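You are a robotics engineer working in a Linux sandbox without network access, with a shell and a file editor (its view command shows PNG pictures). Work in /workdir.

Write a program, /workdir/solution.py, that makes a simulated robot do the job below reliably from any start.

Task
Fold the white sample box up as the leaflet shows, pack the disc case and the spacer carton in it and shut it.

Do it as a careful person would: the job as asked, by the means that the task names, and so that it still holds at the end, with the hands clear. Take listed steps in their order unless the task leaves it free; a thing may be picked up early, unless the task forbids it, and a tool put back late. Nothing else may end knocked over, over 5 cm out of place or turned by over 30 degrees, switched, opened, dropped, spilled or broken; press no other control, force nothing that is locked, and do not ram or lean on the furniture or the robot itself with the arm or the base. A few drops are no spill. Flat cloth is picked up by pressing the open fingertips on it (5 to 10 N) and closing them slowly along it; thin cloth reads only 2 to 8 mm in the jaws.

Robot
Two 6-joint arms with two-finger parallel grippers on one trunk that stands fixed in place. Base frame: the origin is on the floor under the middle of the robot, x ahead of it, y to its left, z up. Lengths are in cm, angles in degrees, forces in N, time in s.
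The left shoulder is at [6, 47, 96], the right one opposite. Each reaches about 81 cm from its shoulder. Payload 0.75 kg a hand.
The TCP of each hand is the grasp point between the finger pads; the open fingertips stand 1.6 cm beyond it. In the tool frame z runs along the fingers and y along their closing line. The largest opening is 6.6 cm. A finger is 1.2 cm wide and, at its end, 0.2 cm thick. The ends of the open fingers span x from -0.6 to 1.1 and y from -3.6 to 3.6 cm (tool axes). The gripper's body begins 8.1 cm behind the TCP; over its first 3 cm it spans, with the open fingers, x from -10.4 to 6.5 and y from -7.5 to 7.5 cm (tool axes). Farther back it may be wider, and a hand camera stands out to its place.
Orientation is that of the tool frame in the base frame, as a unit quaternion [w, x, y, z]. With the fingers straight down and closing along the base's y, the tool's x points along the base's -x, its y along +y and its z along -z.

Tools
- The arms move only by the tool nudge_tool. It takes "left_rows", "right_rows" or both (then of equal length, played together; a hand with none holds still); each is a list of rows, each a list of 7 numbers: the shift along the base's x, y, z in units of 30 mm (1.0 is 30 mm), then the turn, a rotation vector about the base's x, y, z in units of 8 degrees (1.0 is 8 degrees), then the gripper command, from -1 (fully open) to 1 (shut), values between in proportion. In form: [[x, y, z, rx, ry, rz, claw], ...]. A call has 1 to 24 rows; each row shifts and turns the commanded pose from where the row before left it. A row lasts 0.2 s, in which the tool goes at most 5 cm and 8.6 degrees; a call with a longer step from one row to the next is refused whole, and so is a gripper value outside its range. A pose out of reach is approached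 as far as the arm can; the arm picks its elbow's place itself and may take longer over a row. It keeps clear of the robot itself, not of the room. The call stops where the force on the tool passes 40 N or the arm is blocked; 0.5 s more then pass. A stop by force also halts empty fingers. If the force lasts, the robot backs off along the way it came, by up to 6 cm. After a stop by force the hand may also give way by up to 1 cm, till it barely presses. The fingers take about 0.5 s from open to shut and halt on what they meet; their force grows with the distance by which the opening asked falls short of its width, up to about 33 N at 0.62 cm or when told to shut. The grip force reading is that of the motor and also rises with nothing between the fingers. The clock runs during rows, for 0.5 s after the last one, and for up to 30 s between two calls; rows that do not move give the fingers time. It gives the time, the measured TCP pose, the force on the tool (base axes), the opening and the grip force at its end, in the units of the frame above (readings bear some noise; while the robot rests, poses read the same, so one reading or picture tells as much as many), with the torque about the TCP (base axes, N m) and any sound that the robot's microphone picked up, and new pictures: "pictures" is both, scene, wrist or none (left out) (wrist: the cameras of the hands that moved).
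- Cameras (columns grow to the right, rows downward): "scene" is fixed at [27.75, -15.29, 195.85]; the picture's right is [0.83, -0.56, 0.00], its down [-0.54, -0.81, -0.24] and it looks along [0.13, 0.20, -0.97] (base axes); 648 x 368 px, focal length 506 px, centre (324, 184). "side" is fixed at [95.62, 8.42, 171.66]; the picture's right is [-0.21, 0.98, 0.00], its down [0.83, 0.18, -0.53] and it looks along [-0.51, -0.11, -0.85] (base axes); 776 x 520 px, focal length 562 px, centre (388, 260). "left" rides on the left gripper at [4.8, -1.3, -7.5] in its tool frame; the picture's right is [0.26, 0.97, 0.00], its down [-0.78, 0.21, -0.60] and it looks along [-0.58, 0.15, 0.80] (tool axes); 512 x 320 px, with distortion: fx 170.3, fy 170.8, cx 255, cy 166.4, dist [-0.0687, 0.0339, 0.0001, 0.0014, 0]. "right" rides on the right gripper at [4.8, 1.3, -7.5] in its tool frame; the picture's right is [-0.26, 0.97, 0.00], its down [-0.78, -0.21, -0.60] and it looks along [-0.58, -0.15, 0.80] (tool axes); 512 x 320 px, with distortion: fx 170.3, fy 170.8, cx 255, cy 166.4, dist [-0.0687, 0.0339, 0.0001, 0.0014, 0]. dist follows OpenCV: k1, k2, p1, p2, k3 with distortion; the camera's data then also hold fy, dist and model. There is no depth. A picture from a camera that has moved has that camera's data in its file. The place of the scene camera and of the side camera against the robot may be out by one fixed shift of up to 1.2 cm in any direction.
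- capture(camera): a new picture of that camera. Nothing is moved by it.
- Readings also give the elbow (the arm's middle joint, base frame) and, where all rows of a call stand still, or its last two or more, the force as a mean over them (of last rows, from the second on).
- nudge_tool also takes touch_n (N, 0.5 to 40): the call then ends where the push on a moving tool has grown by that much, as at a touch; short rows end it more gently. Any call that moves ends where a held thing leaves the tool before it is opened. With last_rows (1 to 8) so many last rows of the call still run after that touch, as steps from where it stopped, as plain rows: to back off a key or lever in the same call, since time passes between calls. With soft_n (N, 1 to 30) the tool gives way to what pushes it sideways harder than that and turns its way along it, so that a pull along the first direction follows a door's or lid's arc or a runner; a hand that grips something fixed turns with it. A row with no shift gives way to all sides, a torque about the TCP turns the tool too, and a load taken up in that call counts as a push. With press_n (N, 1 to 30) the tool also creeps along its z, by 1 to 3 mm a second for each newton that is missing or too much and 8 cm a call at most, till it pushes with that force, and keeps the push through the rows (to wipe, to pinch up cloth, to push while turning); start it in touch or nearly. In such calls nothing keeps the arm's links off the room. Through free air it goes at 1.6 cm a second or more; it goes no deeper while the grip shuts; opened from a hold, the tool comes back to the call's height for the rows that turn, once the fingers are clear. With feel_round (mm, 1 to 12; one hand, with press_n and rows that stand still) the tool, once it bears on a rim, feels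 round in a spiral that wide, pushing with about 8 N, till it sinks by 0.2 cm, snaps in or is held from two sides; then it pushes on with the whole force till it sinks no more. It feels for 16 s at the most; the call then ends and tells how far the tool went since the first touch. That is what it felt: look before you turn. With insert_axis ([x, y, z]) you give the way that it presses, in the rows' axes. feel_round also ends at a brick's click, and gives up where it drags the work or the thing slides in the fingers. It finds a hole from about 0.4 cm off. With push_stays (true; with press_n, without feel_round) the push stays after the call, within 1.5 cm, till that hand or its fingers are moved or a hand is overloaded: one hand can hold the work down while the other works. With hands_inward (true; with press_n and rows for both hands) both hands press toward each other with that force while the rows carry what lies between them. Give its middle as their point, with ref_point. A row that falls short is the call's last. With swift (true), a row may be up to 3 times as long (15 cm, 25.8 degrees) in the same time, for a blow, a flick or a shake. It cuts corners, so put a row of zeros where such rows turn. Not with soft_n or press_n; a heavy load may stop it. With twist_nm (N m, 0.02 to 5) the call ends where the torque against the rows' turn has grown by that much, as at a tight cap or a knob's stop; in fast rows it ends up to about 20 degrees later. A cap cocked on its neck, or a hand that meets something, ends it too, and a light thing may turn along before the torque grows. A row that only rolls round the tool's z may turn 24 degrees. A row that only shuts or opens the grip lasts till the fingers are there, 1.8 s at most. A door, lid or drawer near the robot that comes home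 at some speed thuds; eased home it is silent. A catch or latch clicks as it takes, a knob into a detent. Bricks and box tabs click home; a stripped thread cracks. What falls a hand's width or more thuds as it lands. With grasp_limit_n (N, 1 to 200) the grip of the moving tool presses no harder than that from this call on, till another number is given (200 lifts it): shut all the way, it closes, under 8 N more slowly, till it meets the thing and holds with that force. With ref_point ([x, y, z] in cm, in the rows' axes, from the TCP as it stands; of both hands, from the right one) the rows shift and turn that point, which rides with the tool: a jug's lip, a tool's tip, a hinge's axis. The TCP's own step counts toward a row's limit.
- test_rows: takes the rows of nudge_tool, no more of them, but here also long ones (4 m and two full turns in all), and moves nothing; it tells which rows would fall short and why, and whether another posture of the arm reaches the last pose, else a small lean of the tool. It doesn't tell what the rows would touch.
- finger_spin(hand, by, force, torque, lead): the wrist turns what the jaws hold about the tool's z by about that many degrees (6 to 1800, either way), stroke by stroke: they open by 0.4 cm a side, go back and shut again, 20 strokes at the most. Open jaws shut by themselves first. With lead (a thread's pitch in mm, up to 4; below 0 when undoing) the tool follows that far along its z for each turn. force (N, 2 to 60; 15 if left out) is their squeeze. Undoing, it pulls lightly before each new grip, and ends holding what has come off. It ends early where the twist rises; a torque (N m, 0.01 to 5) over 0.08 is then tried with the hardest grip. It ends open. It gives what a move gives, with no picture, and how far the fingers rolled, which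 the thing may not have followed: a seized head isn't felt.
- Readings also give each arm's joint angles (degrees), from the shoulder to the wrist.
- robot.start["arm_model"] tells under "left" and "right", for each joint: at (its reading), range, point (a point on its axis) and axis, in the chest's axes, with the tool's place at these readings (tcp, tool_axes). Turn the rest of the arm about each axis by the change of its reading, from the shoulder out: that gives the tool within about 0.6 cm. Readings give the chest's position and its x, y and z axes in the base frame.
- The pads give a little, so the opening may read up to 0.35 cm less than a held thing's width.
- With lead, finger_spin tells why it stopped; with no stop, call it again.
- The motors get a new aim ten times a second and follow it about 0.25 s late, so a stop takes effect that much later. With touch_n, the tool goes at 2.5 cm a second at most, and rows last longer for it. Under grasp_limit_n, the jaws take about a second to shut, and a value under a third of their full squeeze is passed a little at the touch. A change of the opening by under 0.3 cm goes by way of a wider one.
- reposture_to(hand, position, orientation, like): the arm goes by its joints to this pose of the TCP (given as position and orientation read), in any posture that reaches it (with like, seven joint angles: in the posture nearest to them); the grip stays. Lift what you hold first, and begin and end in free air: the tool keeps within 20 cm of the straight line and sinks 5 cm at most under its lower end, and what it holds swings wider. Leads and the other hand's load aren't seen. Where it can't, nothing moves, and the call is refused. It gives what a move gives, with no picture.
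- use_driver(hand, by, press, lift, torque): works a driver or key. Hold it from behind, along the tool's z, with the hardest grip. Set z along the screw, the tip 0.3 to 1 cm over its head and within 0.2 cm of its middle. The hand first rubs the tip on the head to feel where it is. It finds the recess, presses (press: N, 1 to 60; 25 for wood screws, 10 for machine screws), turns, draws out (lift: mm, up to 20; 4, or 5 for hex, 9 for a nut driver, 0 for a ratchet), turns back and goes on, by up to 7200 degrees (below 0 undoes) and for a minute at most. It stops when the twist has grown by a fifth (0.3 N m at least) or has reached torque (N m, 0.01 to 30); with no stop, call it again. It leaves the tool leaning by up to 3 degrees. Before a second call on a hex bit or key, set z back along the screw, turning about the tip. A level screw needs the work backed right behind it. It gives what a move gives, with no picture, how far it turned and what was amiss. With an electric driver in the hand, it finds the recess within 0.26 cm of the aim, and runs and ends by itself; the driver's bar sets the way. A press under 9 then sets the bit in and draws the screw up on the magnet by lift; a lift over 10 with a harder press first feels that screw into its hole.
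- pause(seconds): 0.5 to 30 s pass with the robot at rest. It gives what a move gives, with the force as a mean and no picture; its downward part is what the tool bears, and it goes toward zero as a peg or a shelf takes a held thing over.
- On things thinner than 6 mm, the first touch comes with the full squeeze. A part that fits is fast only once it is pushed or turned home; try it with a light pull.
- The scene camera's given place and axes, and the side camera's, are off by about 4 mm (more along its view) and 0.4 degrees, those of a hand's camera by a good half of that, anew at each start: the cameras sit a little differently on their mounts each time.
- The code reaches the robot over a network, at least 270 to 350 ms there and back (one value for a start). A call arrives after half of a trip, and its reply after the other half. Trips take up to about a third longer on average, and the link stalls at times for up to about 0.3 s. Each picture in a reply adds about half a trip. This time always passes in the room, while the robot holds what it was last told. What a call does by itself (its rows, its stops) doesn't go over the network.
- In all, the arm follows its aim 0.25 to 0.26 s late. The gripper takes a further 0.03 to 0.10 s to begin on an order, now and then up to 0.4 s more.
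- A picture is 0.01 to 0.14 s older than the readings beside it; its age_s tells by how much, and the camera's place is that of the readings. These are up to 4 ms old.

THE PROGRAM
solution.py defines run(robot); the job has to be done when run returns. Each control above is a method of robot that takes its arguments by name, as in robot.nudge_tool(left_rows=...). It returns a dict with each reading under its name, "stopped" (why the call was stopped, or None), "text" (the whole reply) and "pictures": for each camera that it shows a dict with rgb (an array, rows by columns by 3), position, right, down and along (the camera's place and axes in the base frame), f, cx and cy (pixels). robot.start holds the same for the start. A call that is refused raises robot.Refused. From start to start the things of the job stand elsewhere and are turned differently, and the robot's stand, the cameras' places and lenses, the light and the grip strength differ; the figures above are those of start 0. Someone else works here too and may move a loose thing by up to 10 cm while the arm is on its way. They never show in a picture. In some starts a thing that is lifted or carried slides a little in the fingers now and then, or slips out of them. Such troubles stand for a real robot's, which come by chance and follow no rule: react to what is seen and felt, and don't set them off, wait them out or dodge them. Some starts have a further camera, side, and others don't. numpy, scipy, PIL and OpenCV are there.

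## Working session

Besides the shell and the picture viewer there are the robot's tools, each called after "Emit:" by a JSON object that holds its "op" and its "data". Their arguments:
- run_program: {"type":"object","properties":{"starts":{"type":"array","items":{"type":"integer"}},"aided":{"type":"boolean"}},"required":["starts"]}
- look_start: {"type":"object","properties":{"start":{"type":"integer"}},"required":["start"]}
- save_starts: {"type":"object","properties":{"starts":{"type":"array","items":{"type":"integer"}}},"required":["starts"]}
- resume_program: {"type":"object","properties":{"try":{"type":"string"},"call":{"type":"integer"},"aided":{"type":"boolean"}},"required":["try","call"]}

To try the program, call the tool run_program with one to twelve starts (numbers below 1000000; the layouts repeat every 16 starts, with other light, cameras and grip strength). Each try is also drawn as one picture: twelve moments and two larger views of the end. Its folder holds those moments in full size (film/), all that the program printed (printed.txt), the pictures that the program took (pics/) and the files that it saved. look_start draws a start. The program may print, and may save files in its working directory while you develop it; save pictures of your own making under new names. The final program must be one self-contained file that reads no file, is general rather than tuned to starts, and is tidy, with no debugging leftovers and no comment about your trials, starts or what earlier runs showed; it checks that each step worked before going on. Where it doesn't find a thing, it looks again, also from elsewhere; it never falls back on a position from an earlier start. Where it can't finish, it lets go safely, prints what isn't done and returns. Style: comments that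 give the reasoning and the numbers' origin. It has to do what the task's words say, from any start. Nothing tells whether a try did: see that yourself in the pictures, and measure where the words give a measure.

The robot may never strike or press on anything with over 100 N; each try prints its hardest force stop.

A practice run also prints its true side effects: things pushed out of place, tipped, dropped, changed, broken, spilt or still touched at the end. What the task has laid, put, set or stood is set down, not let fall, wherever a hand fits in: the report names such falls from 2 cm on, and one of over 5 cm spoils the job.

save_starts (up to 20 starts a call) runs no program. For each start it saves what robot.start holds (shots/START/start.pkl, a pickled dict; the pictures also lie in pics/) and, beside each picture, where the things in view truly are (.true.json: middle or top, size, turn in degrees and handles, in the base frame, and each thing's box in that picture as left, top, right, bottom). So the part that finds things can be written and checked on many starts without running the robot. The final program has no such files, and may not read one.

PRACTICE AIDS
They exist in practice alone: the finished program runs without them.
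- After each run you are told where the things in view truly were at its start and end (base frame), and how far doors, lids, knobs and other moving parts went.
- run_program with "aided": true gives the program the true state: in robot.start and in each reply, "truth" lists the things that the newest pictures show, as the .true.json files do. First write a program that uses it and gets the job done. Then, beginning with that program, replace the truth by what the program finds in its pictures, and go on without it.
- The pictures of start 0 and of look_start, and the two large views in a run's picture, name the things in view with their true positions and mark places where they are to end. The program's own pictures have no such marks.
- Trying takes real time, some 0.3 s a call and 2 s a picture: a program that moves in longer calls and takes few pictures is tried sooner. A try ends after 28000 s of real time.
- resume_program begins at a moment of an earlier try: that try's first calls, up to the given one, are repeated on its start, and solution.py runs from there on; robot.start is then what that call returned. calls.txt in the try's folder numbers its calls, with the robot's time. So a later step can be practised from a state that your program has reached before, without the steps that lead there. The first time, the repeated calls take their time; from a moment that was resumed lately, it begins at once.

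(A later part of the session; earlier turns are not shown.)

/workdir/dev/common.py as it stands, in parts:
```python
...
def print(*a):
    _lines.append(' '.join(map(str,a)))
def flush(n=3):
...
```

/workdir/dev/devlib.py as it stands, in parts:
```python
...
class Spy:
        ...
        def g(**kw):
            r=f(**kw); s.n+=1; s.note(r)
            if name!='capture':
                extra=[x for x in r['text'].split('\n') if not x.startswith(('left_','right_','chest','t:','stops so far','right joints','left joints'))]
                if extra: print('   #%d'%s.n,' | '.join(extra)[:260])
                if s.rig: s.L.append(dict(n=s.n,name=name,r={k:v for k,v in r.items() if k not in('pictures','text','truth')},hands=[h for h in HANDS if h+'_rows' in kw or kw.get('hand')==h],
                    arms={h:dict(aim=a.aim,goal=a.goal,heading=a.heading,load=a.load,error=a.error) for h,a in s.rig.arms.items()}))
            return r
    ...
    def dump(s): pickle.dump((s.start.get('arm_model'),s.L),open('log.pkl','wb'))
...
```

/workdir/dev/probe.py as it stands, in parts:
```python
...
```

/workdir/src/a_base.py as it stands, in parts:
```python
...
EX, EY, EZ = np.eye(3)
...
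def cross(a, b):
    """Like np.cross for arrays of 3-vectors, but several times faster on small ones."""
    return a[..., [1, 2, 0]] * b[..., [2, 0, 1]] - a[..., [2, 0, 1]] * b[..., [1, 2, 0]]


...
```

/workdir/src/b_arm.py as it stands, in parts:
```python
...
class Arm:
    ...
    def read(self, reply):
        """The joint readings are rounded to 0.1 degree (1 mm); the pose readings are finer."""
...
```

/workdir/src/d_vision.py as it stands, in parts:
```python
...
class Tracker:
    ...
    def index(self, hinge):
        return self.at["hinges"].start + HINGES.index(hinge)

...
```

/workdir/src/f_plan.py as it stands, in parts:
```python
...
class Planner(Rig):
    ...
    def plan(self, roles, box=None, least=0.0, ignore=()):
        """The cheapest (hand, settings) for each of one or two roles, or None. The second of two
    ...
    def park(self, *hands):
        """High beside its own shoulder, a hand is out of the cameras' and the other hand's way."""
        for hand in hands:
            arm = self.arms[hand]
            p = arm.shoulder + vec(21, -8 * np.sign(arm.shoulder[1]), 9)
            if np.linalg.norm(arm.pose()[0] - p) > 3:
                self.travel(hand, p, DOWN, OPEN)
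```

```bash
cd /workdir; cat src/h_fold.py dev/common.py dev/devlib.py dev/e.py dev/build.sh
```

```text
# ---------------------------------------------------------------- folding

def peak_for(rest, hinges=1):
    """A crease springs back to five eighths of the angle that it was bent to, less 9 degrees."""
    return (rest + 9 * hinges) / 0.625


class Folder(Planner):
    """The steps that fold the blank."""

    def __init__(self, robot):
        super().__init__(robot)
        self.roles = make_roles()
        self.todo = list(self.roles)

    def choose(self, step):
        """Hands and settings for a step. If none will do, the box is moved to where some will."""
        for _ in range(4):
            plan = self.plan(self.roles[step])
            if plan:
                self.park(*(hand for hand in HANDS if hand not in dict(plan)))
                return plan
            self.relocate([step] + [other for other in self.todo if other != step and other in self.roles])
        raise Failed("no hand reaches the %s" % step)

    def handles(self):
        return [flap for flap in SIDES + LID_FLAPS if self.tracker.angles()[flap] > 60]

    def find_place(self, steps, pinch):
        """The nearest place to which the box can be drawn and where most of the next steps can be
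        done: the boxes on the way there, the hand and the settings of its pinch."""
        B, c = self.tracker.box()
        outline = marks(fold(self.tracker.angles()))[0][::3]
        footing = np.array([(x, y, 0) for x in (-5, 5) for y in (-5, 11)])

        def room(box):
            return min(self.clearance(outline @ box[0].T + box[1], 0) - 2, -self.table.distance(footing @ box[0].T + box[1]).max())

        moves = [(x, y, yaw) for x in range(-24, 25, 2) for y in range(-30, 31, 3) for yaw in range(-60, 61, 10)]
        least, best, most = min(0, room((B, c)) - 0.01), None, 0
        for x, y, yaw in sorted(moves, key=lambda m: np.hypot(np.hypot(m[0], m[1]), 0.3 * m[2])):
            end = rot(EZ, yaw) @ B, c + vec(x, y, 0)
            if not (30 < end[1][0] < 54 and abs(end[1][1]) < 25) or room(end) < 0:
                continue
            if not all(self.plan(self.roles[step], end, 1.0) for step in steps[most::-1]):
                continue
            way = [(rot(EZ, s * yaw) @ B, c + s * vec(x, y, 0)) for s in np.linspace(0, 1, 8)]
            if min(map(room, way)) < least:
                continue
            pinches = []
            for hand in HANDS:
                costs = np.full((len(way), len(pinch.cost)), np.inf)
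                for row, box in zip(costs, way):
                    index, cost, _ = self.options(hand, pinch, box, 0, ())
                    row[index] = cost
                pinches.append((costs.max(0).min(), hand, costs.max(0).argmin()))
            cost, hand, index = min(pinches)
            if cost < np.inf:
                best, most = (way, hand, pinch.settings[index]), most + 1
                while most < len(steps) and self.plan(self.roles[steps[most]], end, 1.0):
                    most += 1
                if most == len(steps):
                    break
        self.found = most
        return best

    def relocate(self, steps):
        """Draws the box over the table by one of its upright flaps."""
        place = self.handles() and self.find_place(steps, pinch_role(self.handles(), self.tracker.angles()))
        if not place:
            raise Failed("the box cannot be brought to where a hand reaches the %s" % steps[0])
        way, hand, (flap, p, R) = place
        self.park(HANDS[hand == "left"])
        self.approach(hand, p + 5 * EZ, R, 3.5)
        self.go(hand, (p,), (None, None, 0), (), (), (), grasp_limit_n=25)
        self.move(hand, *((c + B @ (p + 0.1 * EZ), B @ R) for B, c in way), step=1)
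        self.settle(hand, within=0.3)
        self.note("drawn", hand, self.found)
        self.tracker.put(*way[-1])
        self.go(hand, (None, None, 3.5), (), (p + 5 * EZ,))
        self.measure(hand, {flap: (self.tracker.angles()[flap], 3)}, 1.5)

    def approach(self, hand, p, R, opening):
        """Takes a hand to a pose in free air by the box, and corrects it by its own camera."""
        if self.arms[hand].aim is None or np.linalg.norm(self.local(hand)[0] - p) > 3 or np.trace(self.local(hand)[1].T @ R) < 2.8:
            self.travel(hand, *self.world(p, R)[:2], opening)
        self.go(hand, (p, R, opening))
        self.sight(hand, p, R)

    def sight(self, hand, p, R):
        for _ in range(3):
            self.settle(hand, *self.world(p, R)[:2])
            self.look(hand)
            if np.linalg.norm(self.local(hand)[0] - p) < 0.35:
                break

    def measure(self, hand, guesses, slid=0.5):
        """Finds the box again, and the angles of hinges given as name: (guess, spread)."""
        self.tracker.disturb(slid, 3 * slid)
        for hinge, (guess, spread) in guesses.items():
            self.tracker.expect(hinge, guess, spread)
        if slid > 0.6:
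            self.look("scene")
        self.look(hand)

    def bent(self, flap):
        angles = self.tracker.angles()
        return angles[flap] + (angles["top"] if flap == "inner" else 0)

    def guess(self, flap, angle, spread):
        if flap == "inner":
            return {"top": (0.4 * angle, 0.5 * spread), "inner": (0.6 * angle, spread)}
        return {flap: (angle, spread)}

    def level(self, hand, flap, pose, tilt, press):
        """Rolls the pressed hand until the outer fingertip only just bears on the table. The
        torque about the TCP tells how the load is shared. Returns the tilt that was found."""
        arm, axis = self.arms[hand], self.tracker.box()[0] @ cross(PANELS[flap][2], EZ)
        below = False       # whether the outer tip has been felt to bear
        for _ in range(14):
            outer = 0.5 + 100 * axis @ self.reply[hand + "_moment"] / (press * arm.gap)
            self.note("level %.2f" % tilt, hand, outer * 10)
            below |= outer > 0.3
            if below and outer < 0.3 or tilt < -7:
                break
            tilt += (0.5 if outer > 0.75 else 0.25) if below else -0.7
            self.go(hand, pose(tilt), ())
        return tilt

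    def stroke(self, hand, flap, settings, press=16, grip=8, last=40):
        """Plants one fingertip inside the hinge, nips the flap's edge with the other one and rolls
        the hand over the planted tip."""
        arm, (depth, _, inset), angle = self.arms[hand], edge_of(flap), self.bent(flap)
        span = inset + depth * np.cos(np.radians(angle))
        tilt, wide = -3 if angle < 5 else -0.5, min(OPEN, span + 0.6 + angle / 30)

        def pose(tilt, gap=wide, lift=0.0):
            return straddle(flap, settings, inset, tilt, gap, lift)[:2]

        self.approach(hand, *pose(tilt, wide, 1.5 + depth * np.sin(np.radians(angle))), wide)
        self.sight(hand, *pose(tilt, wide, 0.8))
        self.go(hand, pose(tilt), (None, None, None, -press * EZ), (), step=0.4)
        if angle < 5:
            tilt = self.level(hand, flap, pose, tilt, press)
        self.go(hand, (None, None, span - 1.5), pose(tilt, (span + wide) / 2), pose(tilt, span), (), (), (), grasp_limit_n=grip)
        gap, peak = min(span, arm.gap + 0.1), 0
        self.note("shut", hand, span)
        if angle > 5 or arm.gap > span - 0.8:
            # From about 30 degrees on the edge slides up the finger as the jaws shut.
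            while angle > 22 and gap > 1.3 and arm.gap < arm.opening + 0.5:
                gap = max(1.2, min(gap, arm.gap) - 1.2)
                self.go(hand, (*pose(0, gap + 0.6), gap + 0.6), (*pose(0, gap), gap), (), ())
                self.note("gap", hand, gap)
            gap = min(span, arm.gap + 0.1)
            for tilts in (tilt + vec(0.5, 1, 2, 4, 7, 12, 17), (22, 27), (33, last)):
                self.go(hand, *(pose(t, gap * (1 - 0.05 * (t / 33) ** 2)) for t in tilts))
                self.note("tilt", hand, tilts[-1])
                tilt = tilts[-1]
                if gap > 2 and self.reply[hand + "_grip_force"] < 3:
                    break
                peak = 120 if gap < 2 else angle + 1.2 * tilt
        gap = arm.gap
        if gap < 2:
            self.go(hand, pose(0, gap), step=1)
            tilt = 0
        self.go(hand, (*pose(tilt, gap), None, 0 * EZ), (*pose(tilt, gap, 0.3), gap + 0.5), (*pose(tilt, gap + 1, 1), min(OPEN, gap + 1.5)),
                (*pose(tilt, OPEN, 2.5), OPEN), pose(0, OPEN, 5.5))
        rest = max(angle, 0.625 * peak - 9 * (1 + 0.5 * (flap == "inner")))
        self.measure(hand, self.guess(flap, rest, 8), 1.0 if peak > 90 else 0.4)

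    def overbend(self, hand, flap, settings, peak):
        """Plants one fingertip well inside the hinge, and with the other one presses the standing
        flap down toward it, 2.2 cm from the hinge."""
        depth, angle = edge_of(flap)[0], self.bent(flap)
        double = flap == "inner"        # its two hinges act like one between them, above the board
        shift, rise = (0.35, 0.35) if double else (0, 0)
        inset = min(depth + 0.1 + shift, 6.1 - (depth + shift) * np.cos(np.radians(angle)))

        def pose(tilt, gap, lift=0.0):
            return straddle(flap, settings, inset + shift, tilt, gap, lift)

        self.approach(hand, *pose(3, OPEN, 6.2))
        self.go(hand, pose(3, OPEN, 0.7))
        self.go(hand, pose(3, OPEN), (None, None, None, -12 * EZ), step=0.4)
        way = []
        for theta in np.radians(np.arange(peak, angle, -8)[::-1]):
            side = CARD / 2 + rise
            x, z = inset + 2.2 * np.cos(theta) + side * np.sin(theta), rise + 2.2 * np.sin(theta) - side * np.cos(theta) - CARD / 2
            tilt, gap = np.degrees(np.arctan2(z, x)), np.hypot(x, z)
            way.append(pose(tilt, gap))
        self.go(hand, *way, (), (), grasp_limit_n=15)
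        self.note("peak", hand, peak)
        self.go(hand, *way[::-2], (None, None, None, 0 * EZ), pose(10, 5.8, 1), pose(3, OPEN, 3), pose(3, OPEN, 6.2))
        self.measure(hand, self.guess(flap, max(angle, 0.625 * peak - 9 * (1 + double)), 6), 1.0)

    def crease(self, flap, goal):
        """Bends a flap that lies flat until it stays at the angle goal."""
        extra = 0
        for _ in range(9):
            angle = self.bent(flap)
            if angle > goal - 4:
                return
            (hand, settings), = self.choose(flap)
            if angle < 52:
                self.stroke(hand, flap, settings)
            else:
                self.overbend(hand, flap, settings, min(178, peak_for(goal, 1 + (flap == "inner")) + extra))
                extra += goal - self.bent(flap)
        raise Failed("the %s would not stay folded" % flap)

    def hold(self, hand, p, R, gap):
        """Presses the blank to the table with both fingertips."""
        self.approach(hand, p + HOVER * EZ, R, gap)
        self.go(hand, (p + 0.7 * EZ,))
        self.go(hand, (p,), (None, None, None, -14 * EZ), step=0.4)

    def let_go(self, hand):
        self.go(hand, (None, None, None, 0 * EZ), (self.local(hand)[0] + HOVER * EZ,))

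    def push(self, hand, poses, limit=6.0):
        """Follows poses against a resistance. The arm gives way by up to a centimetre for 3 N, so
        the force that it is missing is added as it goes, up to limit."""
        arm = self.arms[hand]
        for pose in poses:
            J = arm.fk(arm.q)[2][:3]
            miss = (arm.target()[0] - arm.pose()[0]) * [1, 1, 0]
            load = arm.load + 0.7 * np.linalg.solve(J / STIFFNESS @ J.T, miss)
            self.move(hand, (*self.world(*pose)[:3], load * min(1, limit / (np.linalg.norm(load) + 1e-9))), step=1)
            self.note("push", hand, np.linalg.norm(arm.load))

    def fold_ear(self, ear, goal=84):
        """One hand holds the floor down while the other one pushes the ear round."""
        (hand, R), (holder, spot) = self.choose(ear)
        self.park(hand) if self.in_way(hand, holder, spot) else None
        if not self.arms[holder].load.any() or np.linalg.norm(self.local(holder)[0] - spot[0]) > 1:
            self.hold(holder, *spot)
        peak = peak_for(goal)
        for _ in range(3):
            angle, side = (self.tracker.angles()[name] for name in (ear, PANELS[ear][0]))
            self.approach(hand, *ear_pose(ear, R, side, angle - 18, 3.5))
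            self.go(hand, *(ear_pose(ear, R, side, a) for a in np.arange(angle - 18, 130, 15)))
            self.push(hand, [ear_pose(ear, R, side, peak)] * 3, 3)
            self.go(hand, *((*ear_pose(ear, R, side, a), 0 * EZ) for a in np.arange(peak, 62, -15)), ear_pose(ear, R, side, 65, 4))
            self.measure(hand, {ear: (goal, 7), PANELS[ear][0]: (side, 2)}, 0.2)
            if self.tracker.angles()[ear] > goal - 8:
                break
            peak += goal - self.tracker.angles()[ear]
        else:
            raise Failed("the %s would not stay folded" % ear)
        self.let_go(holder)

    def in_way(self, hand, holder, spot):
        arm = self.arms[holder]
        q = arm.ik(*self.world(*spot)[:2])[0] - arm.error
        return between(self.balls(hand, self.arms[hand].q), self.balls(holder, q)) < 9

    def lock_front(self):
        """Raises the front wall with the outer finger, then rolls the inner wall over the ears
        with the inner finger and squeezes its tabs into the slots."""
        (hand, settings), (holder, spot) = self.choose("front")
        self.park(hand) if self.in_way(hand, holder, spot) else None
        self.hold(holder, *spot)
        self.approach(hand, *front_pose(settings, 7, HOVER, 32, OPEN))
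        self.sight(hand, *front_pose(settings, 6.8, 1.2, 32, OPEN)[:2])
        self.go(hand, front_pose(settings, 6.5, 0.12, 32, OPEN), (*front_pose(settings, 5.0, 0.12, 32, OPEN), -2 * EZ), step=0.4, grasp_limit_n=20)
        self.note("ramp", hand, 0)
        self.go(hand, *((*front_lift(settings, a), 0 * EZ) for a in (4, 8, 14, 22, 30, 40)), step=0.5)
        self.note("lift", hand, 40)
        self.push(hand, [front_lift(settings, a) for a in (55, 70, 82, 90, 90)])
        self.look(hand)
        self.push(hand, [front_roll(settings, a) for a in (70, 85, 100, 115, 130, 145, 160, 172, 180)], 8)
        self.go(hand, (None, None, 0), (), (), ())
        self.note("squeezed", hand, 0)
        p, R, _ = front_roll(settings, 180)
        self.go(hand, (p, R, 2.6, 0 * EZ), (), (p + 5 * EZ,), (None, None, OPEN))
        self.measure(hand, {name: (90, 5) for name in ("front", "top", "inner")}, 0.4)
        self.let_go(holder)
def note(g,tag,h,v):
    a=g.arms[h]; B,c=g.tracker.box()
    print('   #%d %s %.1f'%(g.robot.n,tag,v),'gap %.2f g%.0f'%(a.gap,g.reply[h+'_grip_force']),'F',(a.force@B).round(0),'miss',(a.pose()[0]-a.target()[0])@B,fmt(g.robot.angles()))
Folder.note=note
USE_TRUTH=True
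_measure=Folder.measure
def measure(g,hand,guesses,*a,**k):
    _measure(g,hand,guesses,*a,**k); A=g.tracker.angles(); T=g.robot.angles(); b=g.robot.T.get('box')
    print('#%d measured'%g.robot.n,*['%s guess %.0f seen %.1f+-%.1f true %.1f;'%(n,v[0],A[n],np.degrees(g.tracker.P[g.tracker.index(n),g.tracker.index(n)]**.5),T.get(n,-99)) for n,v in guesses.items()],'fit %.2f %d'%g.fit,b and 'box off %s %.1f'%(g.tracker.x[:2]-b['centre'][:2],np.degrees(g.tracker.x[3])-b['yaw']))
    if USE_TRUTH:
        for n in HINGES:
            if n in T and abs(T[n]-A[n])>3: g.tracker.expect(n,T[n],1.5)
Folder.measure=measure
_choose=Folder.choose
def choose(g,*roles,**k):
    r=_choose(g,*roles,**k); print('#%d chose'%g.robot.n,*[(h,s if isinstance(s,tuple) and np.isscalar(s[0]) else (s[0],-s[1][:,2],s[1][:,1]) if isinstance(s,tuple) else (-s[:,2],s[:,1])) for h,s in r]); return r
Folder.choose=choose
def calib(g,h,pts):
    a=g.arms[h]; rng=np.random.default_rng(0); other=HANDS[h=='left']; g.park(other)
    for x,y in pts:
        Rs=[rot(EZ,rng.uniform(-180,180))@DOWN@rot(EY,rng.uniform(5,30)) for i in range(40)]; p=vec(x,y,rng.uniform(5,9))
        role=Role([(rng.uniform(0,3),R,[(p,R,OPEN)]) for R in Rs],{}); i=g.options(h,role,g.tracker.box(),1,())[0]
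        if len(i): g.travel(h,*g.world(p,role.settings[i[0]])[:2],OPEN); g.look(h)
def setup(robot,cls):
    g=begin(robot,cls); g.quiet=1
    if not g.resumed:
        truth_box(g); g.table=Solid([(-1,0,0,-24)]); g.park(*HANDS); g.look('scene')
        calib(g,'left',[(0,14),(8,10),(-6,10),(0,25),(0,0)]); calib(g,'right',[(0,-14),(8,-10),(-6,-10),(0,0),(-5,5)]); save(g,'cal')
    return g

import builtins
_lines=[]
def print(*a):
    _lines.append(' '.join(map(str,a)))
def flush(n=3):
    open('out.txt','w').write('\n'.join(_lines)+'\n'); builtins.print('\n'.join(l[:200] for l in _lines[-n:]))

# ================================================================ development only
import pickle, base64, zlib, time
np.set_printoptions(precision=2,suppress=True,linewidth=220)
TN={'front wall':'front','wall top':'top','inner wall':'inner','back wall':'back','lid flap':'tuck','left lid wing':'left wing','right lid wing':'right wing'}
def short(n):
    n=n.replace('white sample box','box').replace('box ',''); return TN.get(n,n)
class Spy:
    """Wraps the robot: keeps truth, counts calls, logs."""
    def __init__(s,robot):
        s.robot=robot; s.start=robot.start; s.Refused=robot.Refused; s.T={}; s.n=0; s.L=[]; s.rig=None; s.note(robot.start)
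    def note(s,r):
        for t in r.get('truth') or []: s.T[short(t['name'])]=t
    def __getattr__(s,name):
        f=getattr(s.robot,name)
        def g(**kw):
            r=f(**kw); s.n+=1; s.note(r)
            if name!='capture':
                extra=[x for x in r['text'].split('\n') if not x.startswith(('left_','right_','chest','t:','stops so far','right joints','left joints'))]
                if extra: print('   #%d'%s.n,' | '.join(extra)[:260])
                if s.rig: s.L.append(dict(n=s.n,name=name,r={k:v for k,v in r.items() if k not in('pictures','text','truth')},hands=[h for h in HANDS if h+'_rows' in kw or kw.get('hand')==h],
                    arms={h:dict(aim=a.aim,goal=a.goal,heading=a.heading,load=a.load,error=a.error) for h,a in s.rig.arms.items()}))
            return r
        return g
    def dump(s): pickle.dump((s.start.get('arm_model'),s.L),open('log.pkl','wb'))
    def angles(s): return {k:t['now'] for k,t in s.T.items() if 'now' in t}
def fmt(d,lim=0.7): return ' '.join('%s=%.0f'%(''.join(w[0] for w in k.split()).upper() if ' ' in k else k,v) for k,v in d.items() if abs(v)>lim)
def W(g,*p):
    B,c=g.tracker.box(); return c+B@vec(*p)
def inbox(g,p):
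    B,c=g.tracker.box(); return (p-c)@B
def rep(g,h,tag=''):
    a=g.arms[h]; B,c=g.tracker.box(); p,R=a.pose(); T=g.robot.T.get('box')
    print('#%d'%g.robot.n,tag,h[0],'tip',inbox(g,p),'miss',(p-a.target()[0])@B,'F',(a.force@B).round(1),'gap',a.gap,g.reply[h+'_grip_force'],fmt(g.robot.angles()),T and (T['centre'][:2],T['yaw'],T['tilt']))
def truth_angles(g,sd=1.):
    for k,v in g.robot.angles().items():
        if k in HINGES: g.tracker.expect(k,v,sd if abs(v)>.5 else .2)
def truth_box(g):
    T=g.robot.T['box']; g.tracker.x[:4]=[*T['centre'][:2],74,np.radians(T['yaw'])]
def draw(g,view,name):
    im=view.rgb[...,::-1].astype('u1'); im=cv2.resize(im,None,fx=2,fy=2,interpolation=cv2.INTER_CUBIC); uv,found,_=g.tracker.last
    for u,f in zip(uv,found): cv2.circle(im,(int(u[0]*2+1),int(u[1]*2+1)),1,(0,200,0) if f else (0,0,255),-1)
    cv2.imwrite(name+'.jpg',im)
def begin(robot,cls=None):
    spy=Spy(robot); cls=cls or Rig
    if 'STATE' in globals() and robot.start['t']>0:
        d,spy.n,T=dec(pickle.loads(zlib.decompress(base64.b64decode(STATE))),{}); g=cls.__new__(cls); g.__dict__.update(d); g.robot=spy; spy.T={**T,**spy.T}; g.resumed=True; g.roles=make_roles()
    else: g=cls(spy); g.resumed=False
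    spy.rig=g; return g
def save(g,name):
    r=g.robot; d={k:v for k,v in g.__dict__.items() if k not in('robot','roles')}; d['reply']={k:v for k,v in d['reply'].items() if k not in('pictures','truth')}
    open('state_%s.pkl'%name,'wb').write(dumps((d,r.n,r.T))); print('STATE',name,'call',r.n)
def enc(o,memo):
    if type(o).__name__ in('Arm','Tracker','Item','Solid') :
        if id(o) not in memo: memo[id(o)]=m={'__cls__':type(o).__name__}; m.update({k:enc(v,memo) for k,v in o.__dict__.items()})
        return memo[id(o)]
    if isinstance(o,dict): return {k:enc(v,memo) for k,v in o.items()}
    if isinstance(o,(list,tuple)): return type(o)(enc(v,memo) for v in o)
    return o
def dec(o,memo):
    if isinstance(o,dict) and '__cls__' in o:
        if id(o) not in memo:
            c=globals()[o['__cls__']]; memo[id(o)]=m=c.__new__(c); m.__dict__.update({k:dec(v,memo) for k,v in o.items() if k!='__cls__'})
        return memo[id(o)]
    if isinstance(o,dict): return {k:dec(v,memo) for k,v in o.items()}
    if isinstance(o,(list,tuple)): return type(o)(dec(v,memo) for v in o)
    return o
def dumps(o): return pickle.dumps(enc(o,{}))
_look=Rig.look
def look(g,camera,*a,**k):
    arm=g.arms.get(camera); p0=arm and inbox(g,arm.pose()[0]); T=g.tracker
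    v=_look(g,camera,*a,**k); draw(g,v,'v%03d%s'%(g.robot.n,camera[0]))
    if g.__dict__.get('quiet'): pass
    elif arm: print('   look#%d'%g.robot.n,camera[0],'%.2f %d'%g.fit,'moved',inbox(g,arm.pose()[0])-p0,'mount',T.x[T.at[camera]][:3],'%.2f'%np.trace(T.P[T.at[camera],T.at[camera]])**.5)
    else: print('   look#%d'%g.robot.n,camera,'%.2f %d'%g.fit,T.x[:3],np.degrees(T.x[3]).round(1))
    return v
Rig.look=look
def profile(g,hand,flap,settings,press,grip,inset):
    arm=g.arms[hand]; depth,_,i0=edge_of(flap); span=inset+depth; wide=min(OPEN,span+.5); spy=g.robot
    pose=lambda tilt,gap=wide,lift=0.: straddle(flap,settings,inset,tilt,gap,lift)[:2]
    g.approach(hand,*pose(-3,wide,1.5),wide); g.sight(hand,*pose(-3,wide,.8))
    g.go(hand,pose(-3),(None,None,None,-press*EZ),(),step=.4)
    n=len(_lines); tilt=g.level(hand,flap,pose,-3.5,press); del _lines[n:]
    print('==',hand,flap,settings,'press',press,'grip',grip,'tilt',tilt,'span',span)
    def st(t):
        p,R=g.local(hand); out=PANELS[flap][2]; y=R[:,1]*settings[2]; I=p-y*arm.gap/2; B=g.tracker.box()[0]; ax=B@cross(out,EZ)
        print('  %5.2f real %5.2f flap %4.1f gap %.2f g%4.1f inner u %.2f z %.2f outer u %.2f z %.2f share %.2f'%(t,np.degrees(np.arcsin(y[2])),spy.angles()[flap],arm.gap,g.reply[hand+'_grip_force'],(I-PANELS[flap][1])@out,I[2],(I+y*arm.gap-PANELS[flap][1])@out,(I+y*arm.gap)[2],.5+100*ax@g.reply[hand+'_moment']/press/arm.gap))
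    for t in tilt+np.array([-.3,0,.4,.8,1.2,1.6,2,2.4,2.8,3.2]):
        g.go(hand,pose(t),())
        g.go(hand,(None,None,span-1.),pose(t,(span+wide)/2),pose(t,span),(),(),(),grasp_limit_n=grip); st(t)
        g.go(hand,(*pose(t),wide),(),())
    g.go(hand,(*pose(t),None,0*EZ),pose(0,OPEN,3))
def run(robot):
    g=setup(robot,Folder)
    try:
        profile(g,'left','tuck',g.plan(g.roles['tuck'])[0][1],20,5,1.2)
        profile(g,'left','tuck',g.plan(g.roles['tuck'])[0][1],20,10,1.2)
    except Failed as e: print('FAILED',e)
    finally: g.robot.dump(); flush(1)
#!/bin/bash
# build.sh [statefile]
cd /workdir; cat src/[a-y]_*.py dev/devlib.py dev/common.py dev/e.py > solution.py
if [ -n "$1" ]; then python -c "
import sys,zlib,base64
print('STATE=%r'%base64.b64encode(zlib.compress(open(sys.argv[1],'rb').read())).decode())" $1 >> solution.py; fi
python -c "import ast;ast.parse(open('solution.py').read())"
```

```bash
cd /workdir; cat dev/probe.py dev/last.sh; ls runs | tail -8; cat runs/034*/out.txt | tail -32; python -c "import mujoco" 2>&1 | tail -1
```

```text
def probe(g,hand,flap,settings,press,grip,tilts,X=0,inset=None):
    arm=g.arms[hand]; depth,_,i0=edge_of(flap); inset=inset or i0; span=inset+depth; wide=min(OPEN,span+.6); spy=g.robot
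    pose=lambda tilt,gap=wide,lift=0.: straddle(flap,settings,inset,tilt,gap,lift)[:2]
    g.approach(hand,*pose(-3,wide,1.5),wide); g.sight(hand,*pose(-3,wide,.8))
    g.go(hand,pose(-3),(None,None,None,-press*EZ),(),step=.4)
    n=len(_lines); tilt=g.level(hand,flap,pose,-3,press); del _lines[n:]
    g.go(hand,(None,None,span-1.5),pose(tilt,(span+wide)/2),pose(tilt,span),(),(),(),grasp_limit_n=6); gap=min(span,arm.gap+.1); g0=arm.gap
    g.go(hand,pose(tilt+.7,gap),pose(tilt+1.5,gap),pose(tilt+2.5,gap)); g.go(hand,(None,None,None,-press*EZ-X*PANELS[flap][2]),(),(),grasp_limit_n=grip)
    print('==',hand,flap,settings,'press',press,'grip',grip,'X',X,'tilt',tilt,'nip',g0,span)
    def st(t):
        p,R=g.local(hand); out=PANELS[flap][2]; y=R[:,1]*settings[2]; I=p-y*arm.gap/2; B=g.tracker.box()[0]
        print('  %5.1f real %5.1f flap %4.1f gap %.2f g%4.1f inner u %.2f s %.2f z %.2f outer z %.2f F'%(t,np.degrees(np.arcsin(y[2])),spy.angles()[flap],arm.gap,g.reply[hand+'_grip_force'],(I-PANELS[flap][1])@out,I@np.abs(cross(out,EZ)),I[2],(I+y*arm.gap)[2]),(arm.force@B).round(0))
    st(tilt)
    for t in tilt+np.array(tilts):
        g.go(hand,pose(t,gap*(1-.05*(t/33)**2))); st(t)
        if g.reply[hand+'_grip_force']<1.5: break
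    gap=arm.gap
    g.go(hand,(*pose(t,gap),None,0*EZ),(*pose(t,gap,.3),gap+.5),(*pose(t,gap+1,1),min(OPEN,gap+1.5)),(*pose(t,OPEN,2.5),OPEN),pose(0,OPEN,3))
    g.measure(hand,g.guess(flap,0,4),.4)
def run(robot):
    g=setup(robot,Folder)
    try:
        T=(6,10,14,18,25,32,39,46)
        probe(g,'right','right side',(-7,0,-1),22,13,T,4)
        probe(g,'left','right wing',(24.5,0,1) if g.plan(g.roles['right wing']) is None else g.plan(g.roles['right wing'])[0][1],22,13,T,4) if not g.park('right') else 0
        probe(g,'left','tuck',g.plan(g.roles['tuck'])[0][1],22,13,T,4)
    except Failed as e: print('FAILED',e)
    finally: g.robot.dump(); flush(1)
#!/bin/bash
cd /workdir; d=$(ls -dt runs/* | head -1); echo $d; cat $d/out.txt | sed 's/np.float64//g; s/array//g; s/  */ /g' | cut -c1-${1:-200}
027_start13
028_start13
029_start5
030_start5
031_start5
032_start5
033_start5
034_start5
== left tuck (np.float64(0.0), 0, 1) press 20 grip 5 tilt -2.5 span 5.51
  -2.80 real -2.54 flap  0.1 gap 5.82 g 4.9 inner u -0.98 z 0.28 outer u 4.83 z 0.02 share 0.29
  -2.50 real -2.67 flap  0.2 gap 5.13 g 5.8 inner u -0.97 z 0.27 outer u 4.15 z 0.03 share 0.02
  -2.10 real -2.23 flap  0.3 gap 5.22 g 5.7 inner u -1.12 z 0.28 outer u 4.10 z 0.07 share -0.05
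  -1.70 real -1.94 flap  0.5 gap 5.20 g 6.8 inner u -1.21 z 0.31 outer u 3.99 z 0.13 share 0.09
  -1.30 real -1.54 flap  0.5 gap 5.22 g 2.9 inner u -1.21 z 0.30 outer u 4.01 z 0.16 share -0.06
  -0.90 real -1.37 flap  0.6 gap 5.20 g 4.6 inner u -1.29 z 0.31 outer u 3.91 z 0.19 share 0.14
  -0.50 real -0.74 flap  0.7 gap 5.15 g 5.9 inner u -1.21 z 0.30 outer u 3.94 z 0.23 share 0.03
  -0.10 real -0.24 flap  0.7 gap 5.17 g 3.6 inner u -1.24 z 0.30 outer u 3.93 z 0.28 share -0.02
   0.30 real  0.13 flap  0.8 gap 5.06 g 4.3 inner u -1.14 z 0.30 outer u 3.92 z 0.32 share 0.03
   0.70 real  0.51 flap  0.9 gap 5.04 g 4.9 inner u -1.19 z 0.30 outer u 3.85 z 0.35 share 0.12
== left tuck (np.float64(0.0), 0, 1) press 20 grip 10 tilt -2.0 span 5.51
  -2.30 real -2.34 flap  1.0 gap 5.20 g 9.2 inner u -0.89 z 0.24 outer u 4.31 z 0.03 share -0.01
  -2.00 real -1.91 flap  1.4 gap 5.38 g 8.9 inner u -1.17 z 0.25 outer u 4.21 z 0.07 share 0.05
  -1.60 real -1.69 flap  1.6 gap 5.36 g 8.9 inner u -1.17 z 0.24 outer u 4.19 z 0.09 share 0.10
  -1.20 real -1.19 flap  1.9 gap 5.36 g 8.8 inner u -1.16 z 0.26 outer u 4.20 z 0.15 share -0.00
  -0.80 real -0.82 flap  1.9 gap 5.34 g 9.3 inner u -1.20 z 0.26 outer u 4.14 z 0.18 share 0.05
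  -0.40 real -0.62 flap  1.5 gap 5.34 g 8.3 inner u -1.19 z 0.27 outer u 4.15 z 0.21 share 0.12
   0.00 real -0.24 flap  1.7 gap 5.31 g 8.9 inner u -1.20 z 0.28 outer u 4.11 z 0.26 share 0.07
   0.40 real  0.24 flap  1.5 gap 5.29 g 8.8 inner u -1.18 z 0.28 outer u 4.11 z 0.30 share 0.03
   0.80 real  0.51 flap  1.5 gap 5.29 g 8.6 inner u -1.20 z 0.28 outer u 4.09 z 0.32 share 0.07
   1.20 real  1.00 flap  1.6 gap 5.27 g 8.8 inner u -1.20 z 0.28 outer u 4.07 z 0.37 share 0.06
```

```bash
cd /workdir; python - <<'E'
s=open('dev/probe.py').read()
s=s.replace("(arm.force@B).round(0))","(arm.force@B).round(0),'M%.2f'%(B@cross(out,EZ)@g.reply[hand+'_moment']),spy.T['box']['centre'][:2])")
s=s[:s.index("        T=(6")]+"""        T=(5,8,11,14,17,20,24,28,33,38)
        probe(g,'right','right side',(-7,0,-1),22,11,T,0)
        probe(g,'left','right wing',(24.5,0,1) if g.plan(g.roles['right wing']) is None else g.plan(g.roles['right wing'])[0][1],22,11,T,0) if not g.park('right') else 0
        probe(g,'left','tuck',g.plan(g.roles['tuck'])[0][1],22,11,T,0)
    except Failed as e: print('FAILED',e)
    finally: g.robot.dump(); flush(1)
"""
open('dev/e.py','w').write(s)
E
dev/build.sh runs/030_start5/state_cal.pkl
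```

```text
(no output)
```

Emit:
{"op": "resume_program", "data": {"try": "runs/030_start5", "call": 36, "aided": true}}

```text
start 5: the program ran to its end; ended at 239 s after 64 calls; force stops 0; side effects: none; picture: runs/035_start5/film.png
truly, at the start (base frame, cm): white sample box middle [38.2, -2.6, 74.1], turned -1.0 degrees; disc case middle [33.4, -30.8, 75.1], turned -81.0 degrees; white sample box inside top [38.2, -2.4, 74.3], turned -1.0 degrees; spacer carton middle [51.9, -30.3, 75.1], turned -156.0 degrees; white sample box inner wall middle [38.0, -20.0, 74.1], turned to -0.0 degrees (shut 90.0, open 0.0); white sample box wall top middle [38.0, -17.2, 74.1], turned to -0.0 degrees (shut 90.0, open 0.0); white sample box left back ear middle [26.6, 9.2, 74.1], turned to 0.0 degrees (shut 90.0, open 0.0); white sample box left side middle [26.5, -2.4, 74.1], turned to 0.0 degrees (shut 90.0, open 0.0); white sample box front wall middle [38.1, -14.3, 74.1], turned to -0.0 degrees (shut 90.0, open 0.0); white sample box back wall middle [38.3, 9.2, 74.1], turned to -0.0 degrees (shut 90.0, open 0.0); white sample box right front ear middle [49.8, -14.4, 74.1], turned to -0.0 degrees (shut 90.0, open 0.0); white sample box left lid wing middle [27.7, 20.8, 74.1], turned to 0.0 degrees (shut 90.0, open 0.0); white sample box left front ear middle [26.4, -14.2, 74.1], turned to -0.0 degrees (shut 90.0, open 0.0); white sample box lid middle [38.4, 20.4, 74.1], turned to 0.0 degrees (shut 90.0, open 0.0); white sample box right back ear middle [50.0, 9.0, 74.1], turned to 0.0 degrees (shut 90.0, open 0.0); white sample box right side middle [49.9, -2.7, 74.1], turned to 0.0 degrees (shut 90.0, open 0.0)
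truly, at the end (base frame, cm): white sample box middle [38.0, -2.5, 74.1], turned 0.0 degrees; disc case middle [33.4, -30.8, 75.1], turned -81.0 degrees; white sample box inside top [38.0, -2.3, 74.3], turned 0.0 degrees; spacer carton middle [51.9, -30.3, 75.1], turned -156.0 degrees; white sample box lid flap middle [38.2, 31.1, 74.7], turned to 15.2 degrees (shut 90.0, open 0.0); white sample box lid middle [38.1, 20.4, 74.1], turned to -0.0 degrees (shut 90.0, open 0.0); white sample box right lid wing middle [48.8, 20.7, 74.2], turned to 2.2 degrees (shut 90.0, open 0.0); white sample box left lid wing middle [27.4, 20.8, 74.2], turned to 0.2 degrees (shut 90.0, open 0.0); white sample box back wall middle [38.1, 9.2, 74.2], turned to 0.0 degrees (shut 90.0, open 0.0); white sample box right back ear middle [49.8, 9.1, 74.2], turned to -0.0 degrees (shut 90.0, open 0.0); white sample box left back ear middle [26.4, 9.2, 74.2], turned to 0.1 degrees (shut 90.0, open 0.0); white sample box right side middle [49.7, -2.6, 74.2], turned to 1.6 degrees (shut 90.0, open 0.0); white sample box left side middle [26.3, -2.4, 74.2], turned to 0.1 degrees (shut 90.0, open 0.0); white sample box inner wall middle [37.9, -20.0, 74.2], turned to -0.0 degrees (shut 90.0, open 0.0); white sample box wall top middle [37.9, -17.1, 74.2], turned to -0.0 degrees (shut 90.0, open 0.0); white sample box left front ear middle [26.2, -14.2, 74.2], turned to 0.0 degrees (shut 90.0, open 0.0)
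truly, parts that move: white sample box inner wall turns from 90 (shut) to 0 (open) degrees: -0 at the start, -0 to -0 on the way, -0 at the end; white sample box wall top turns from 90 (shut) to 0 (open) degrees: -0 at the start, -0 to -0 on the way, -0 at the end; white sample box left back ear turns from 90 (shut) to 0 (open) degrees: 0 at the start, 0 to 0.1 on the way, 0.1 at the end; white sample box left side turns from 90 (shut) to 0 (open) degrees: 0 at the start, 0 to 0.1 on the way, 0.1 at the end; white sample box front wall turns from 90 (shut) to 0 (open) degrees: -0 at the start, -0 to 0.1 on the way, 0 at the end; white sample box back wall turns from 90 (shut) to 0 (open) degrees: -0 at the start, -0.1 to -0 on the way, 0 at the end; white sample box right front ear turns from 90 (shut) to 0 (open) degrees: -0 at the start, -0 to -0 on the way, 0 at the end; white sample box left lid wing turns from 90 (shut) to 0 (open) degrees: 0 at the start, 0 to 0.2 on the way, 0.2 at the end
#100 measured tuck guess 0 seen 11.3+-2.2 true 15.2; fit 1.07 74 box off [-0.17  0.73] 0.7
```

```bash
cd /workdir; dev/last.sh
```

```text
runs/035_start5
== right right side (-7, 0, -1) press 22 grip 11 X 0 tilt -2.5 nip 5.96 6.16
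 -2.5 real -0.1 flap 3.1 gap 5.93 g 9.4 inner u -0.85 s -6.95 z 0.37 outer z 0.35 F [ 0. 0. 20.] M-0.47 [38.2, -2.6]
 2.5 real 2.3 flap 5.9 gap 5.91 g 9.4 inner u -0.87 s -6.98 z 0.35 outer z 0.59 F [ 7. 4. 22.] M-0.72 [38.2, -2.6]
 5.5 real 5.0 flap 9.2 gap 5.91 g 9.0 inner u -0.88 s -6.98 z 0.35 outer z 0.86 F [ 2. -0. 19.] M-0.51 [38.2, -2.6]
 8.5 real 7.7 flap 12.2 gap 5.89 g 9.6 inner u -0.89 s -7.01 z 0.36 outer z 1.14 F [ 7. 4. 23.] M-0.77 [38.2, -2.6]
 11.5 real 10.8 flap 15.8 gap 5.87 g 8.5 inner u -0.88 s -7.00 z 0.35 outer z 1.45 F [ 7. 4. 22.] M-0.75 [38.2, -2.6]
 14.5 real 12.9 flap 1.5 gap 4.92 g 0.1 inner u -0.83 s -7.02 z 0.37 outer z 1.47 F [ 2. 1. 26.] M-0.63 [38.2, -2.6]
#59 measured right side guess 0 seen 1.9+-1.0 true 1.5; fit 1.06 259 box off [-0.06 0.67] 0.9
== left right wing ((20.5), 0, 1) press 22 grip 11 X 0 tilt -2.75 nip 5.36 5.5200000000000005
 -2.8 real -0.8 flap 2.9 gap 5.34 g 9.9 inner u -1.23 s 20.49 z 0.15 outer z 0.08 F [ 6. -3. 19.] M-0.67 [38.1, -2.5]
 2.2 real 1.8 flap 6.1 gap 5.31 g 9.2 inner u -1.21 s 20.51 z 0.17 outer z 0.33 F [ 4. -3. 16.] M-0.45 [38.1, -2.5]
 5.2 real 4.5 flap 9.7 gap 5.31 g 9.6 inner u -1.25 s 20.53 z 0.18 outer z 0.60 F [ 4. -2. 18.] M-0.49 [38.1, -2.5]
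 8.2 real 7.5 flap 13.3 gap 5.29 g 9.3 inner u -1.22 s 20.54 z 0.17 outer z 0.87 F [ 5. -2. 18.] M-0.50 [38.1, -2.5]
 11.2 real 10.5 flap 16.8 gap 5.24 g10.0 inner u -1.20 s 20.58 z 0.19 outer z 1.14 F [ 5. -3. 20.] M-0.58 [38.1, -2.5]
 14.2 real 12.9 flap 2.2 gap 4.30 g 0.1 inner u -1.19 s 20.61 z 0.21 outer z 1.17 F [-0. -1. 20.] M-0.39 [38.1, -2.5]
#78 measured right wing guess 0 seen 3.3+-1.7 true 2.2; fit 1.04 230 box off [-0.21 0.72] 0.5
== left tuck ((0.0), 0, 1) press 22 grip 11 X 0 tilt -2.5 nip 5.41 5.51
 -2.5 real 0.1 flap 3.6 gap 5.38 g 9.1 inner u -1.17 s -0.09 z 0.28 outer z 0.29 F [-0. 0. 22.] M-0.55 [38.0, -2.5]
 2.5 real 2.3 flap 6.5 gap 5.36 g 9.1 inner u -1.18 s -0.12 z 0.28 outer z 0.49 F [-2. 1. 21.] M-0.65 [38.0, -2.5]
 5.5 real 5.3 flap 10.3 gap 5.36 g 8.4 inner u -1.16 s -0.12 z 0.25 outer z 0.74 F [-0. 1. 25.] M-0.57 [38.0, -2.5]
 8.5 real 8.0 flap 13.7 gap 5.31 g 9.1 inner u -1.16 s -0.12 z 0.27 outer z 1.00 F [-2. 2. 22.] M-0.71 [38.0, -2.5]
 11.5 real 10.9 flap 17.4 gap 5.29 g 8.3 inner u -1.18 s -0.16 z 0.26 outer z 1.26 F [-2. 2. 24.] M-0.69 [38.0, -2.5]
 14.5 real 13.9 flap 21.3 gap 5.27 g 8.5 inner u -1.20 s -0.18 z 0.28 outer z 1.55 F [-0. 3. 22.] M-0.67 [38.0, -2.5]
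 17.5 real 16.6 flap 24.8 gap 5.22 g 9.3 inner u -1.18 s -0.19 z 0.29 outer z 1.78 F [ 1. 2. 23.] M-0.43 [38.0, -2.5]
 21.5 real 20.3 flap 29.5 gap 5.17 g10.0 inner u -1.18 s -0.20 z 0.27 outer z 2.06 F [ 1. 2. 23.] M-0.48 [38.0, -2.5]
 25.5 real 24.2 flap 34.3 gap 5.11 g 9.1 inner u -1.19 s -0.20 z 0.31 outer z 2.40 F [ 0. 3. 23.] M-0.41 [38.0, -2.5]
 30.5 real 28.9 flap 15.2 gap 4.53 g 0.0 inner u -1.09 s -0.23 z 0.28 outer z 2.47 F [ 3. 2. 18.] M-0.12 [38.0, -2.5]
#100 measured tuck guess 0 seen 11.3+-2.2 true 15.2; fit 1.07 74 box off [-0.17 0.73] 0.7
```

```bash
cd /workdir; sed -i "s/,22,11,T,0)/,24,17,T,0,.7)/; s/T=(5,8,11,14,17,20,24,28,33,38)/T=(5,11,15,19,24,29,34,39)/" dev/e.py; dev/build.sh runs/030_start5/state_cal.pkl
```

```text
(no output)
```

Emit:
{"op": "resume_program", "data": {"try": "runs/030_start5", "call": 36, "aided": true}}

```text
start 5: the program ran to its end; ended at 241 s after 68 calls; force stops 0; side effects: none; picture: runs/036_start5/film.png
truly, at the start (base frame, cm): white sample box middle [38.2, -2.6, 74.1], turned -1.0 degrees; disc case middle [33.4, -30.8, 75.1], turned -81.0 degrees; white sample box inside top [38.2, -2.4, 74.3], turned -1.0 degrees; spacer carton middle [51.9, -30.3, 75.1], turned -156.0 degrees; white sample box inner wall middle [38.0, -20.0, 74.1], turned to -0.0 degrees (shut 90.0, open 0.0); white sample box wall top middle [38.0, -17.2, 74.1], turned to -0.0 degrees (shut 90.0, open 0.0); white sample box left back ear middle [26.6, 9.2, 74.1], turned to 0.0 degrees (shut 90.0, open 0.0); white sample box left side middle [26.5, -2.4, 74.1], turned to 0.0 degrees (shut 90.0, open 0.0); white sample box front wall middle [38.1, -14.3, 74.1], turned to -0.0 degrees (shut 90.0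, open 0.0); white sample box back wall middle [38.3, 9.2, 74.1], turned to -0.0 degrees (shut 90.0, open 0.0); white sample box right front ear middle [49.8, -14.4, 74.1], turned to -0.0 degrees (shut 90.0, open 0.0); white sample box left lid wing middle [27.7, 20.8, 74.1], turned to 0.0 degrees (shut 90.0, open 0.0); white sample box left front ear middle [26.4, -14.2, 74.1], turned to -0.0 degrees (shut 90.0, open 0.0); white sample box lid middle [38.4, 20.4, 74.1], turned to 0.0 degrees (shut 90.0, open 0.0); white sample box right back ear middle [50.0, 9.0, 74.1], turned to 0.0 degrees (shut 90.0, open 0.0); white sample box right side middle [49.9, -2.7, 74.1], turned to 0.0 degrees (shut 90.0, open 0.0)
truly, at the end (base frame, cm): white sample box middle [38.0, -2.7, 74.2], turned -1.0 degrees; disc case middle [33.4, -30.8, 75.1], turned -81.0 degrees; white sample box inside top [38.0, -2.5, 74.3], turned -1.0 degrees; spacer carton middle [51.9, -30.3, 75.1], turned -156.0 degrees; white sample box lid flap middle [38.4, 30.9, 74.7], turned to 14.3 degrees (shut 90.0, open 0.0); white sample box lid middle [38.3, 20.3, 74.1], turned to 0.0 degrees (shut 90.0, open 0.0); white sample box right lid wing middle [49.0, 20.5, 74.2], turned to 1.0 degrees (shut 90.0, open 0.0); white sample box left lid wing middle [27.6, 20.7, 74.2], turned to 0.2 degrees (shut 90.0, open 0.0); white sample box back wall middle [38.1, 9.1, 74.2], turned to -0.0 degrees (shut 90.0, open 0.0); white sample box right back ear middle [49.8, 8.9, 74.2], turned to -0.0 degrees (shut 90.0, open 0.0); white sample box left back ear middle [26.4, 9.2, 74.2], turned to 0.1 degrees (shut 90.0, open 0.0); white sample box right side middle [49.7, -2.8, 74.2], turned to 0.1 degrees (shut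 90.0, open 0.0); white sample box left side middle [26.3, -2.5, 74.2], turned to 0.0 degrees (shut 90.0, open 0.0); white sample box inner wall middle [37.8, -20.1, 74.2], turned to -0.0 degrees (shut 90.0, open 0.0); white sample box wall top middle [37.8, -17.3, 74.2], turned to -0.0 degrees (shut 90.0, open 0.0); white sample box left front ear middle [26.1, -14.3, 74.2], turned to 0.0 degrees (shut 90.0, open 0.0)
truly, parts that move: white sample box inner wall turns from 90 (shut) to 0 (open) degrees: -0 at the start, -0 to -0 on the way, -0 at the end; white sample box wall top turns from 90 (shut) to 0 (open) degrees: -0 at the start, -0 to -0 on the way, -0 at the end; white sample box left back ear turns from 90 (shut) to 0 (open) degrees: 0 at the start, 0 to 0.1 on the way, 0.1 at the end; white sample box left side turns from 90 (shut) to 0 (open) degrees: 0 at the start, 0 to 0 on the way, 0 at the end; white sample box front wall turns from 90 (shut) to 0 (open) degrees: -0 at the start, -0 to 0.2 on the way, 0.1 at the end; white sample box back wall turns from 90 (shut) to 0 (open) degrees: -0 at the start, -0.1 to -0 on the way, -0 at the end; white sample box right front ear turns from 90 (shut) to 0 (open) degrees: -0 at the start, -0 to -0 on the way, 0 at the end; white sample box left lid wing turns from 90 (shut) to 0 (open) degrees: 0 at the start, 0 to 0.2 on the way, 0.2 at the end
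#104 measured tuck guess 0 seen 9.4+-2.4 true 14.3; fit 1.01 68 box off [-0.18  0.8 ] 1.1
```

```bash
cd /workdir; dev/last.sh
```

```text
runs/036_start5
== right right side (-7, 0, -1) press 24 grip 17 X 0 tilt -2.7 nip 5.75 5.8100000000000005
 -2.7 real -0.3 flap 2.8 gap 5.73 g15.9 inner u -0.53 s -7.03 z 0.35 outer z 0.32 F [ 4. 2. 22.] M-0.53 [38.3, -2.6]
 2.3 real 2.0 flap 5.3 gap 5.70 g15.0 inner u -0.52 s -7.04 z 0.36 outer z 0.56 F [ 6. 5. 21.] M-0.69 [38.3, -2.6]
 8.3 real 7.7 flap 11.7 gap 5.68 g14.1 inner u -0.53 s -7.07 z 0.36 outer z 1.12 F [ 8. 5. 22.] M-0.66 [38.3, -2.6]
 12.3 real 10.6 flap 0.1 gap 4.30 g 0.1 inner u -0.39 s -7.16 z 0.36 outer z 1.15 F [ 3. 0. 24.] M-0.56 [38.2, -2.6]
#60 measured right side guess 0 seen 0.6+-1.1 true 0.1; fit 0.97 243 box off [-0.12 0.63] 0.5
== left right wing ((20.5), 0, 1) press 24 grip 17 X 0 tilt -2.5 nip 4.88 5.0200000000000005
 -2.5 real -0.5 flap 3.3 gap 4.85 g15.8 inner u -0.72 s 20.58 z 0.15 outer z 0.11 F [ 4. -2. 18.] M-0.27 [38.1, -2.6]
 2.5 real 1.7 flap 5.9 gap 4.85 g15.8 inner u -0.73 s 20.62 z 0.15 outer z 0.30 F [ 6. -3. 18.] M-0.51 [38.1, -2.6]
 8.5 real 7.7 flap 12.8 gap 4.83 g13.8 inner u -0.75 s 20.67 z 0.16 outer z 0.81 F [ 4. -1. 18.] M-0.37 [38.1, -2.6]
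 12.5 real 11.0 flap 0.9 gap 3.63 g 0.1 inner u -0.55 s 20.73 z 0.16 outer z 0.86 F [-0. 0. 25.] M-0.52 [38.0, -2.6]
#81 measured right wing guess 0 seen 1.7+-1.8 true 0.9; fit 1.07 228 box off [-0.26 0.76] 1.0
== left tuck ((0.0), 0, 1) press 24 grip 17 X 0 tilt -2.5 nip 4.83 5.01
 -2.5 real 0.1 flap 3.6 gap 4.81 g16.4 inner u -0.60 s -0.09 z 0.29 outer z 0.29 F [ 1. 1. 26.] M-0.52 [38.0, -2.6]
 2.5 real 2.2 flap 6.1 gap 4.78 g15.5 inner u -0.60 s -0.10 z 0.26 outer z 0.45 F [ 0. 1. 23.] M-0.62 [38.0, -2.6]
 8.5 real 7.9 flap 12.7 gap 4.76 g14.5 inner u -0.60 s -0.14 z 0.28 outer z 0.93 F [ 1. 2. 21.] M-0.50 [38.0, -2.6]
 12.5 real 11.8 flap 15.9 gap 4.28 g13.7 inner u -0.14 s -0.11 z 0.29 outer z 1.17 F [ 0. 4. 20.] M-0.46 [38.0, -2.6]
 16.5 real 15.9 flap 19.4 gap 4.09 g15.7 inner u 0.04 s -0.13 z 0.29 outer z 1.41 F [ 2. 3. 24.] M-0.34 [38.0, -2.6]
 21.5 real 20.6 flap 23.9 gap 4.07 g14.7 inner u 0.07 s -0.16 z 0.28 outer z 1.71 F [ 3. 4. 23.] M-0.34 [38.0, -2.6]
 26.5 real 25.1 flap 28.4 gap 4.05 g14.6 inner u 0.06 s -0.17 z 0.29 outer z 2.01 F [ 3. 4. 25.] M-0.24 [38.0, -2.6]
 31.5 real 30.0 flap 33.1 gap 4.03 g13.5 inner u 0.04 s -0.20 z 0.31 outer z 2.32 F [ 2. 6. 25.] M-0.32 [38.0, -2.6]
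 36.5 real 34.9 flap 37.9 gap 4.00 g12.8 inner u 0.07 s -0.22 z 0.31 outer z 2.60 F [ 2. 6. 25.] M-0.18 [38.0, -2.6]
#104 measured tuck guess 0 seen 9.4+-2.4 true 14.3; fit 1.01 68 box off [-0.18 0.8 ] 1.1
```

```bash
cd /workdir; sed -i "s/,24,17,T,0,.7)/,24,15,T,0,.03)/; s/T=(5,11,15,19,24,29,34,39)/T=(8,12,16,21,27,33,39,45)/" dev/e.py; dev/build.sh runs/030_start5/state_cal.pkl
```

```text
(no output)
```

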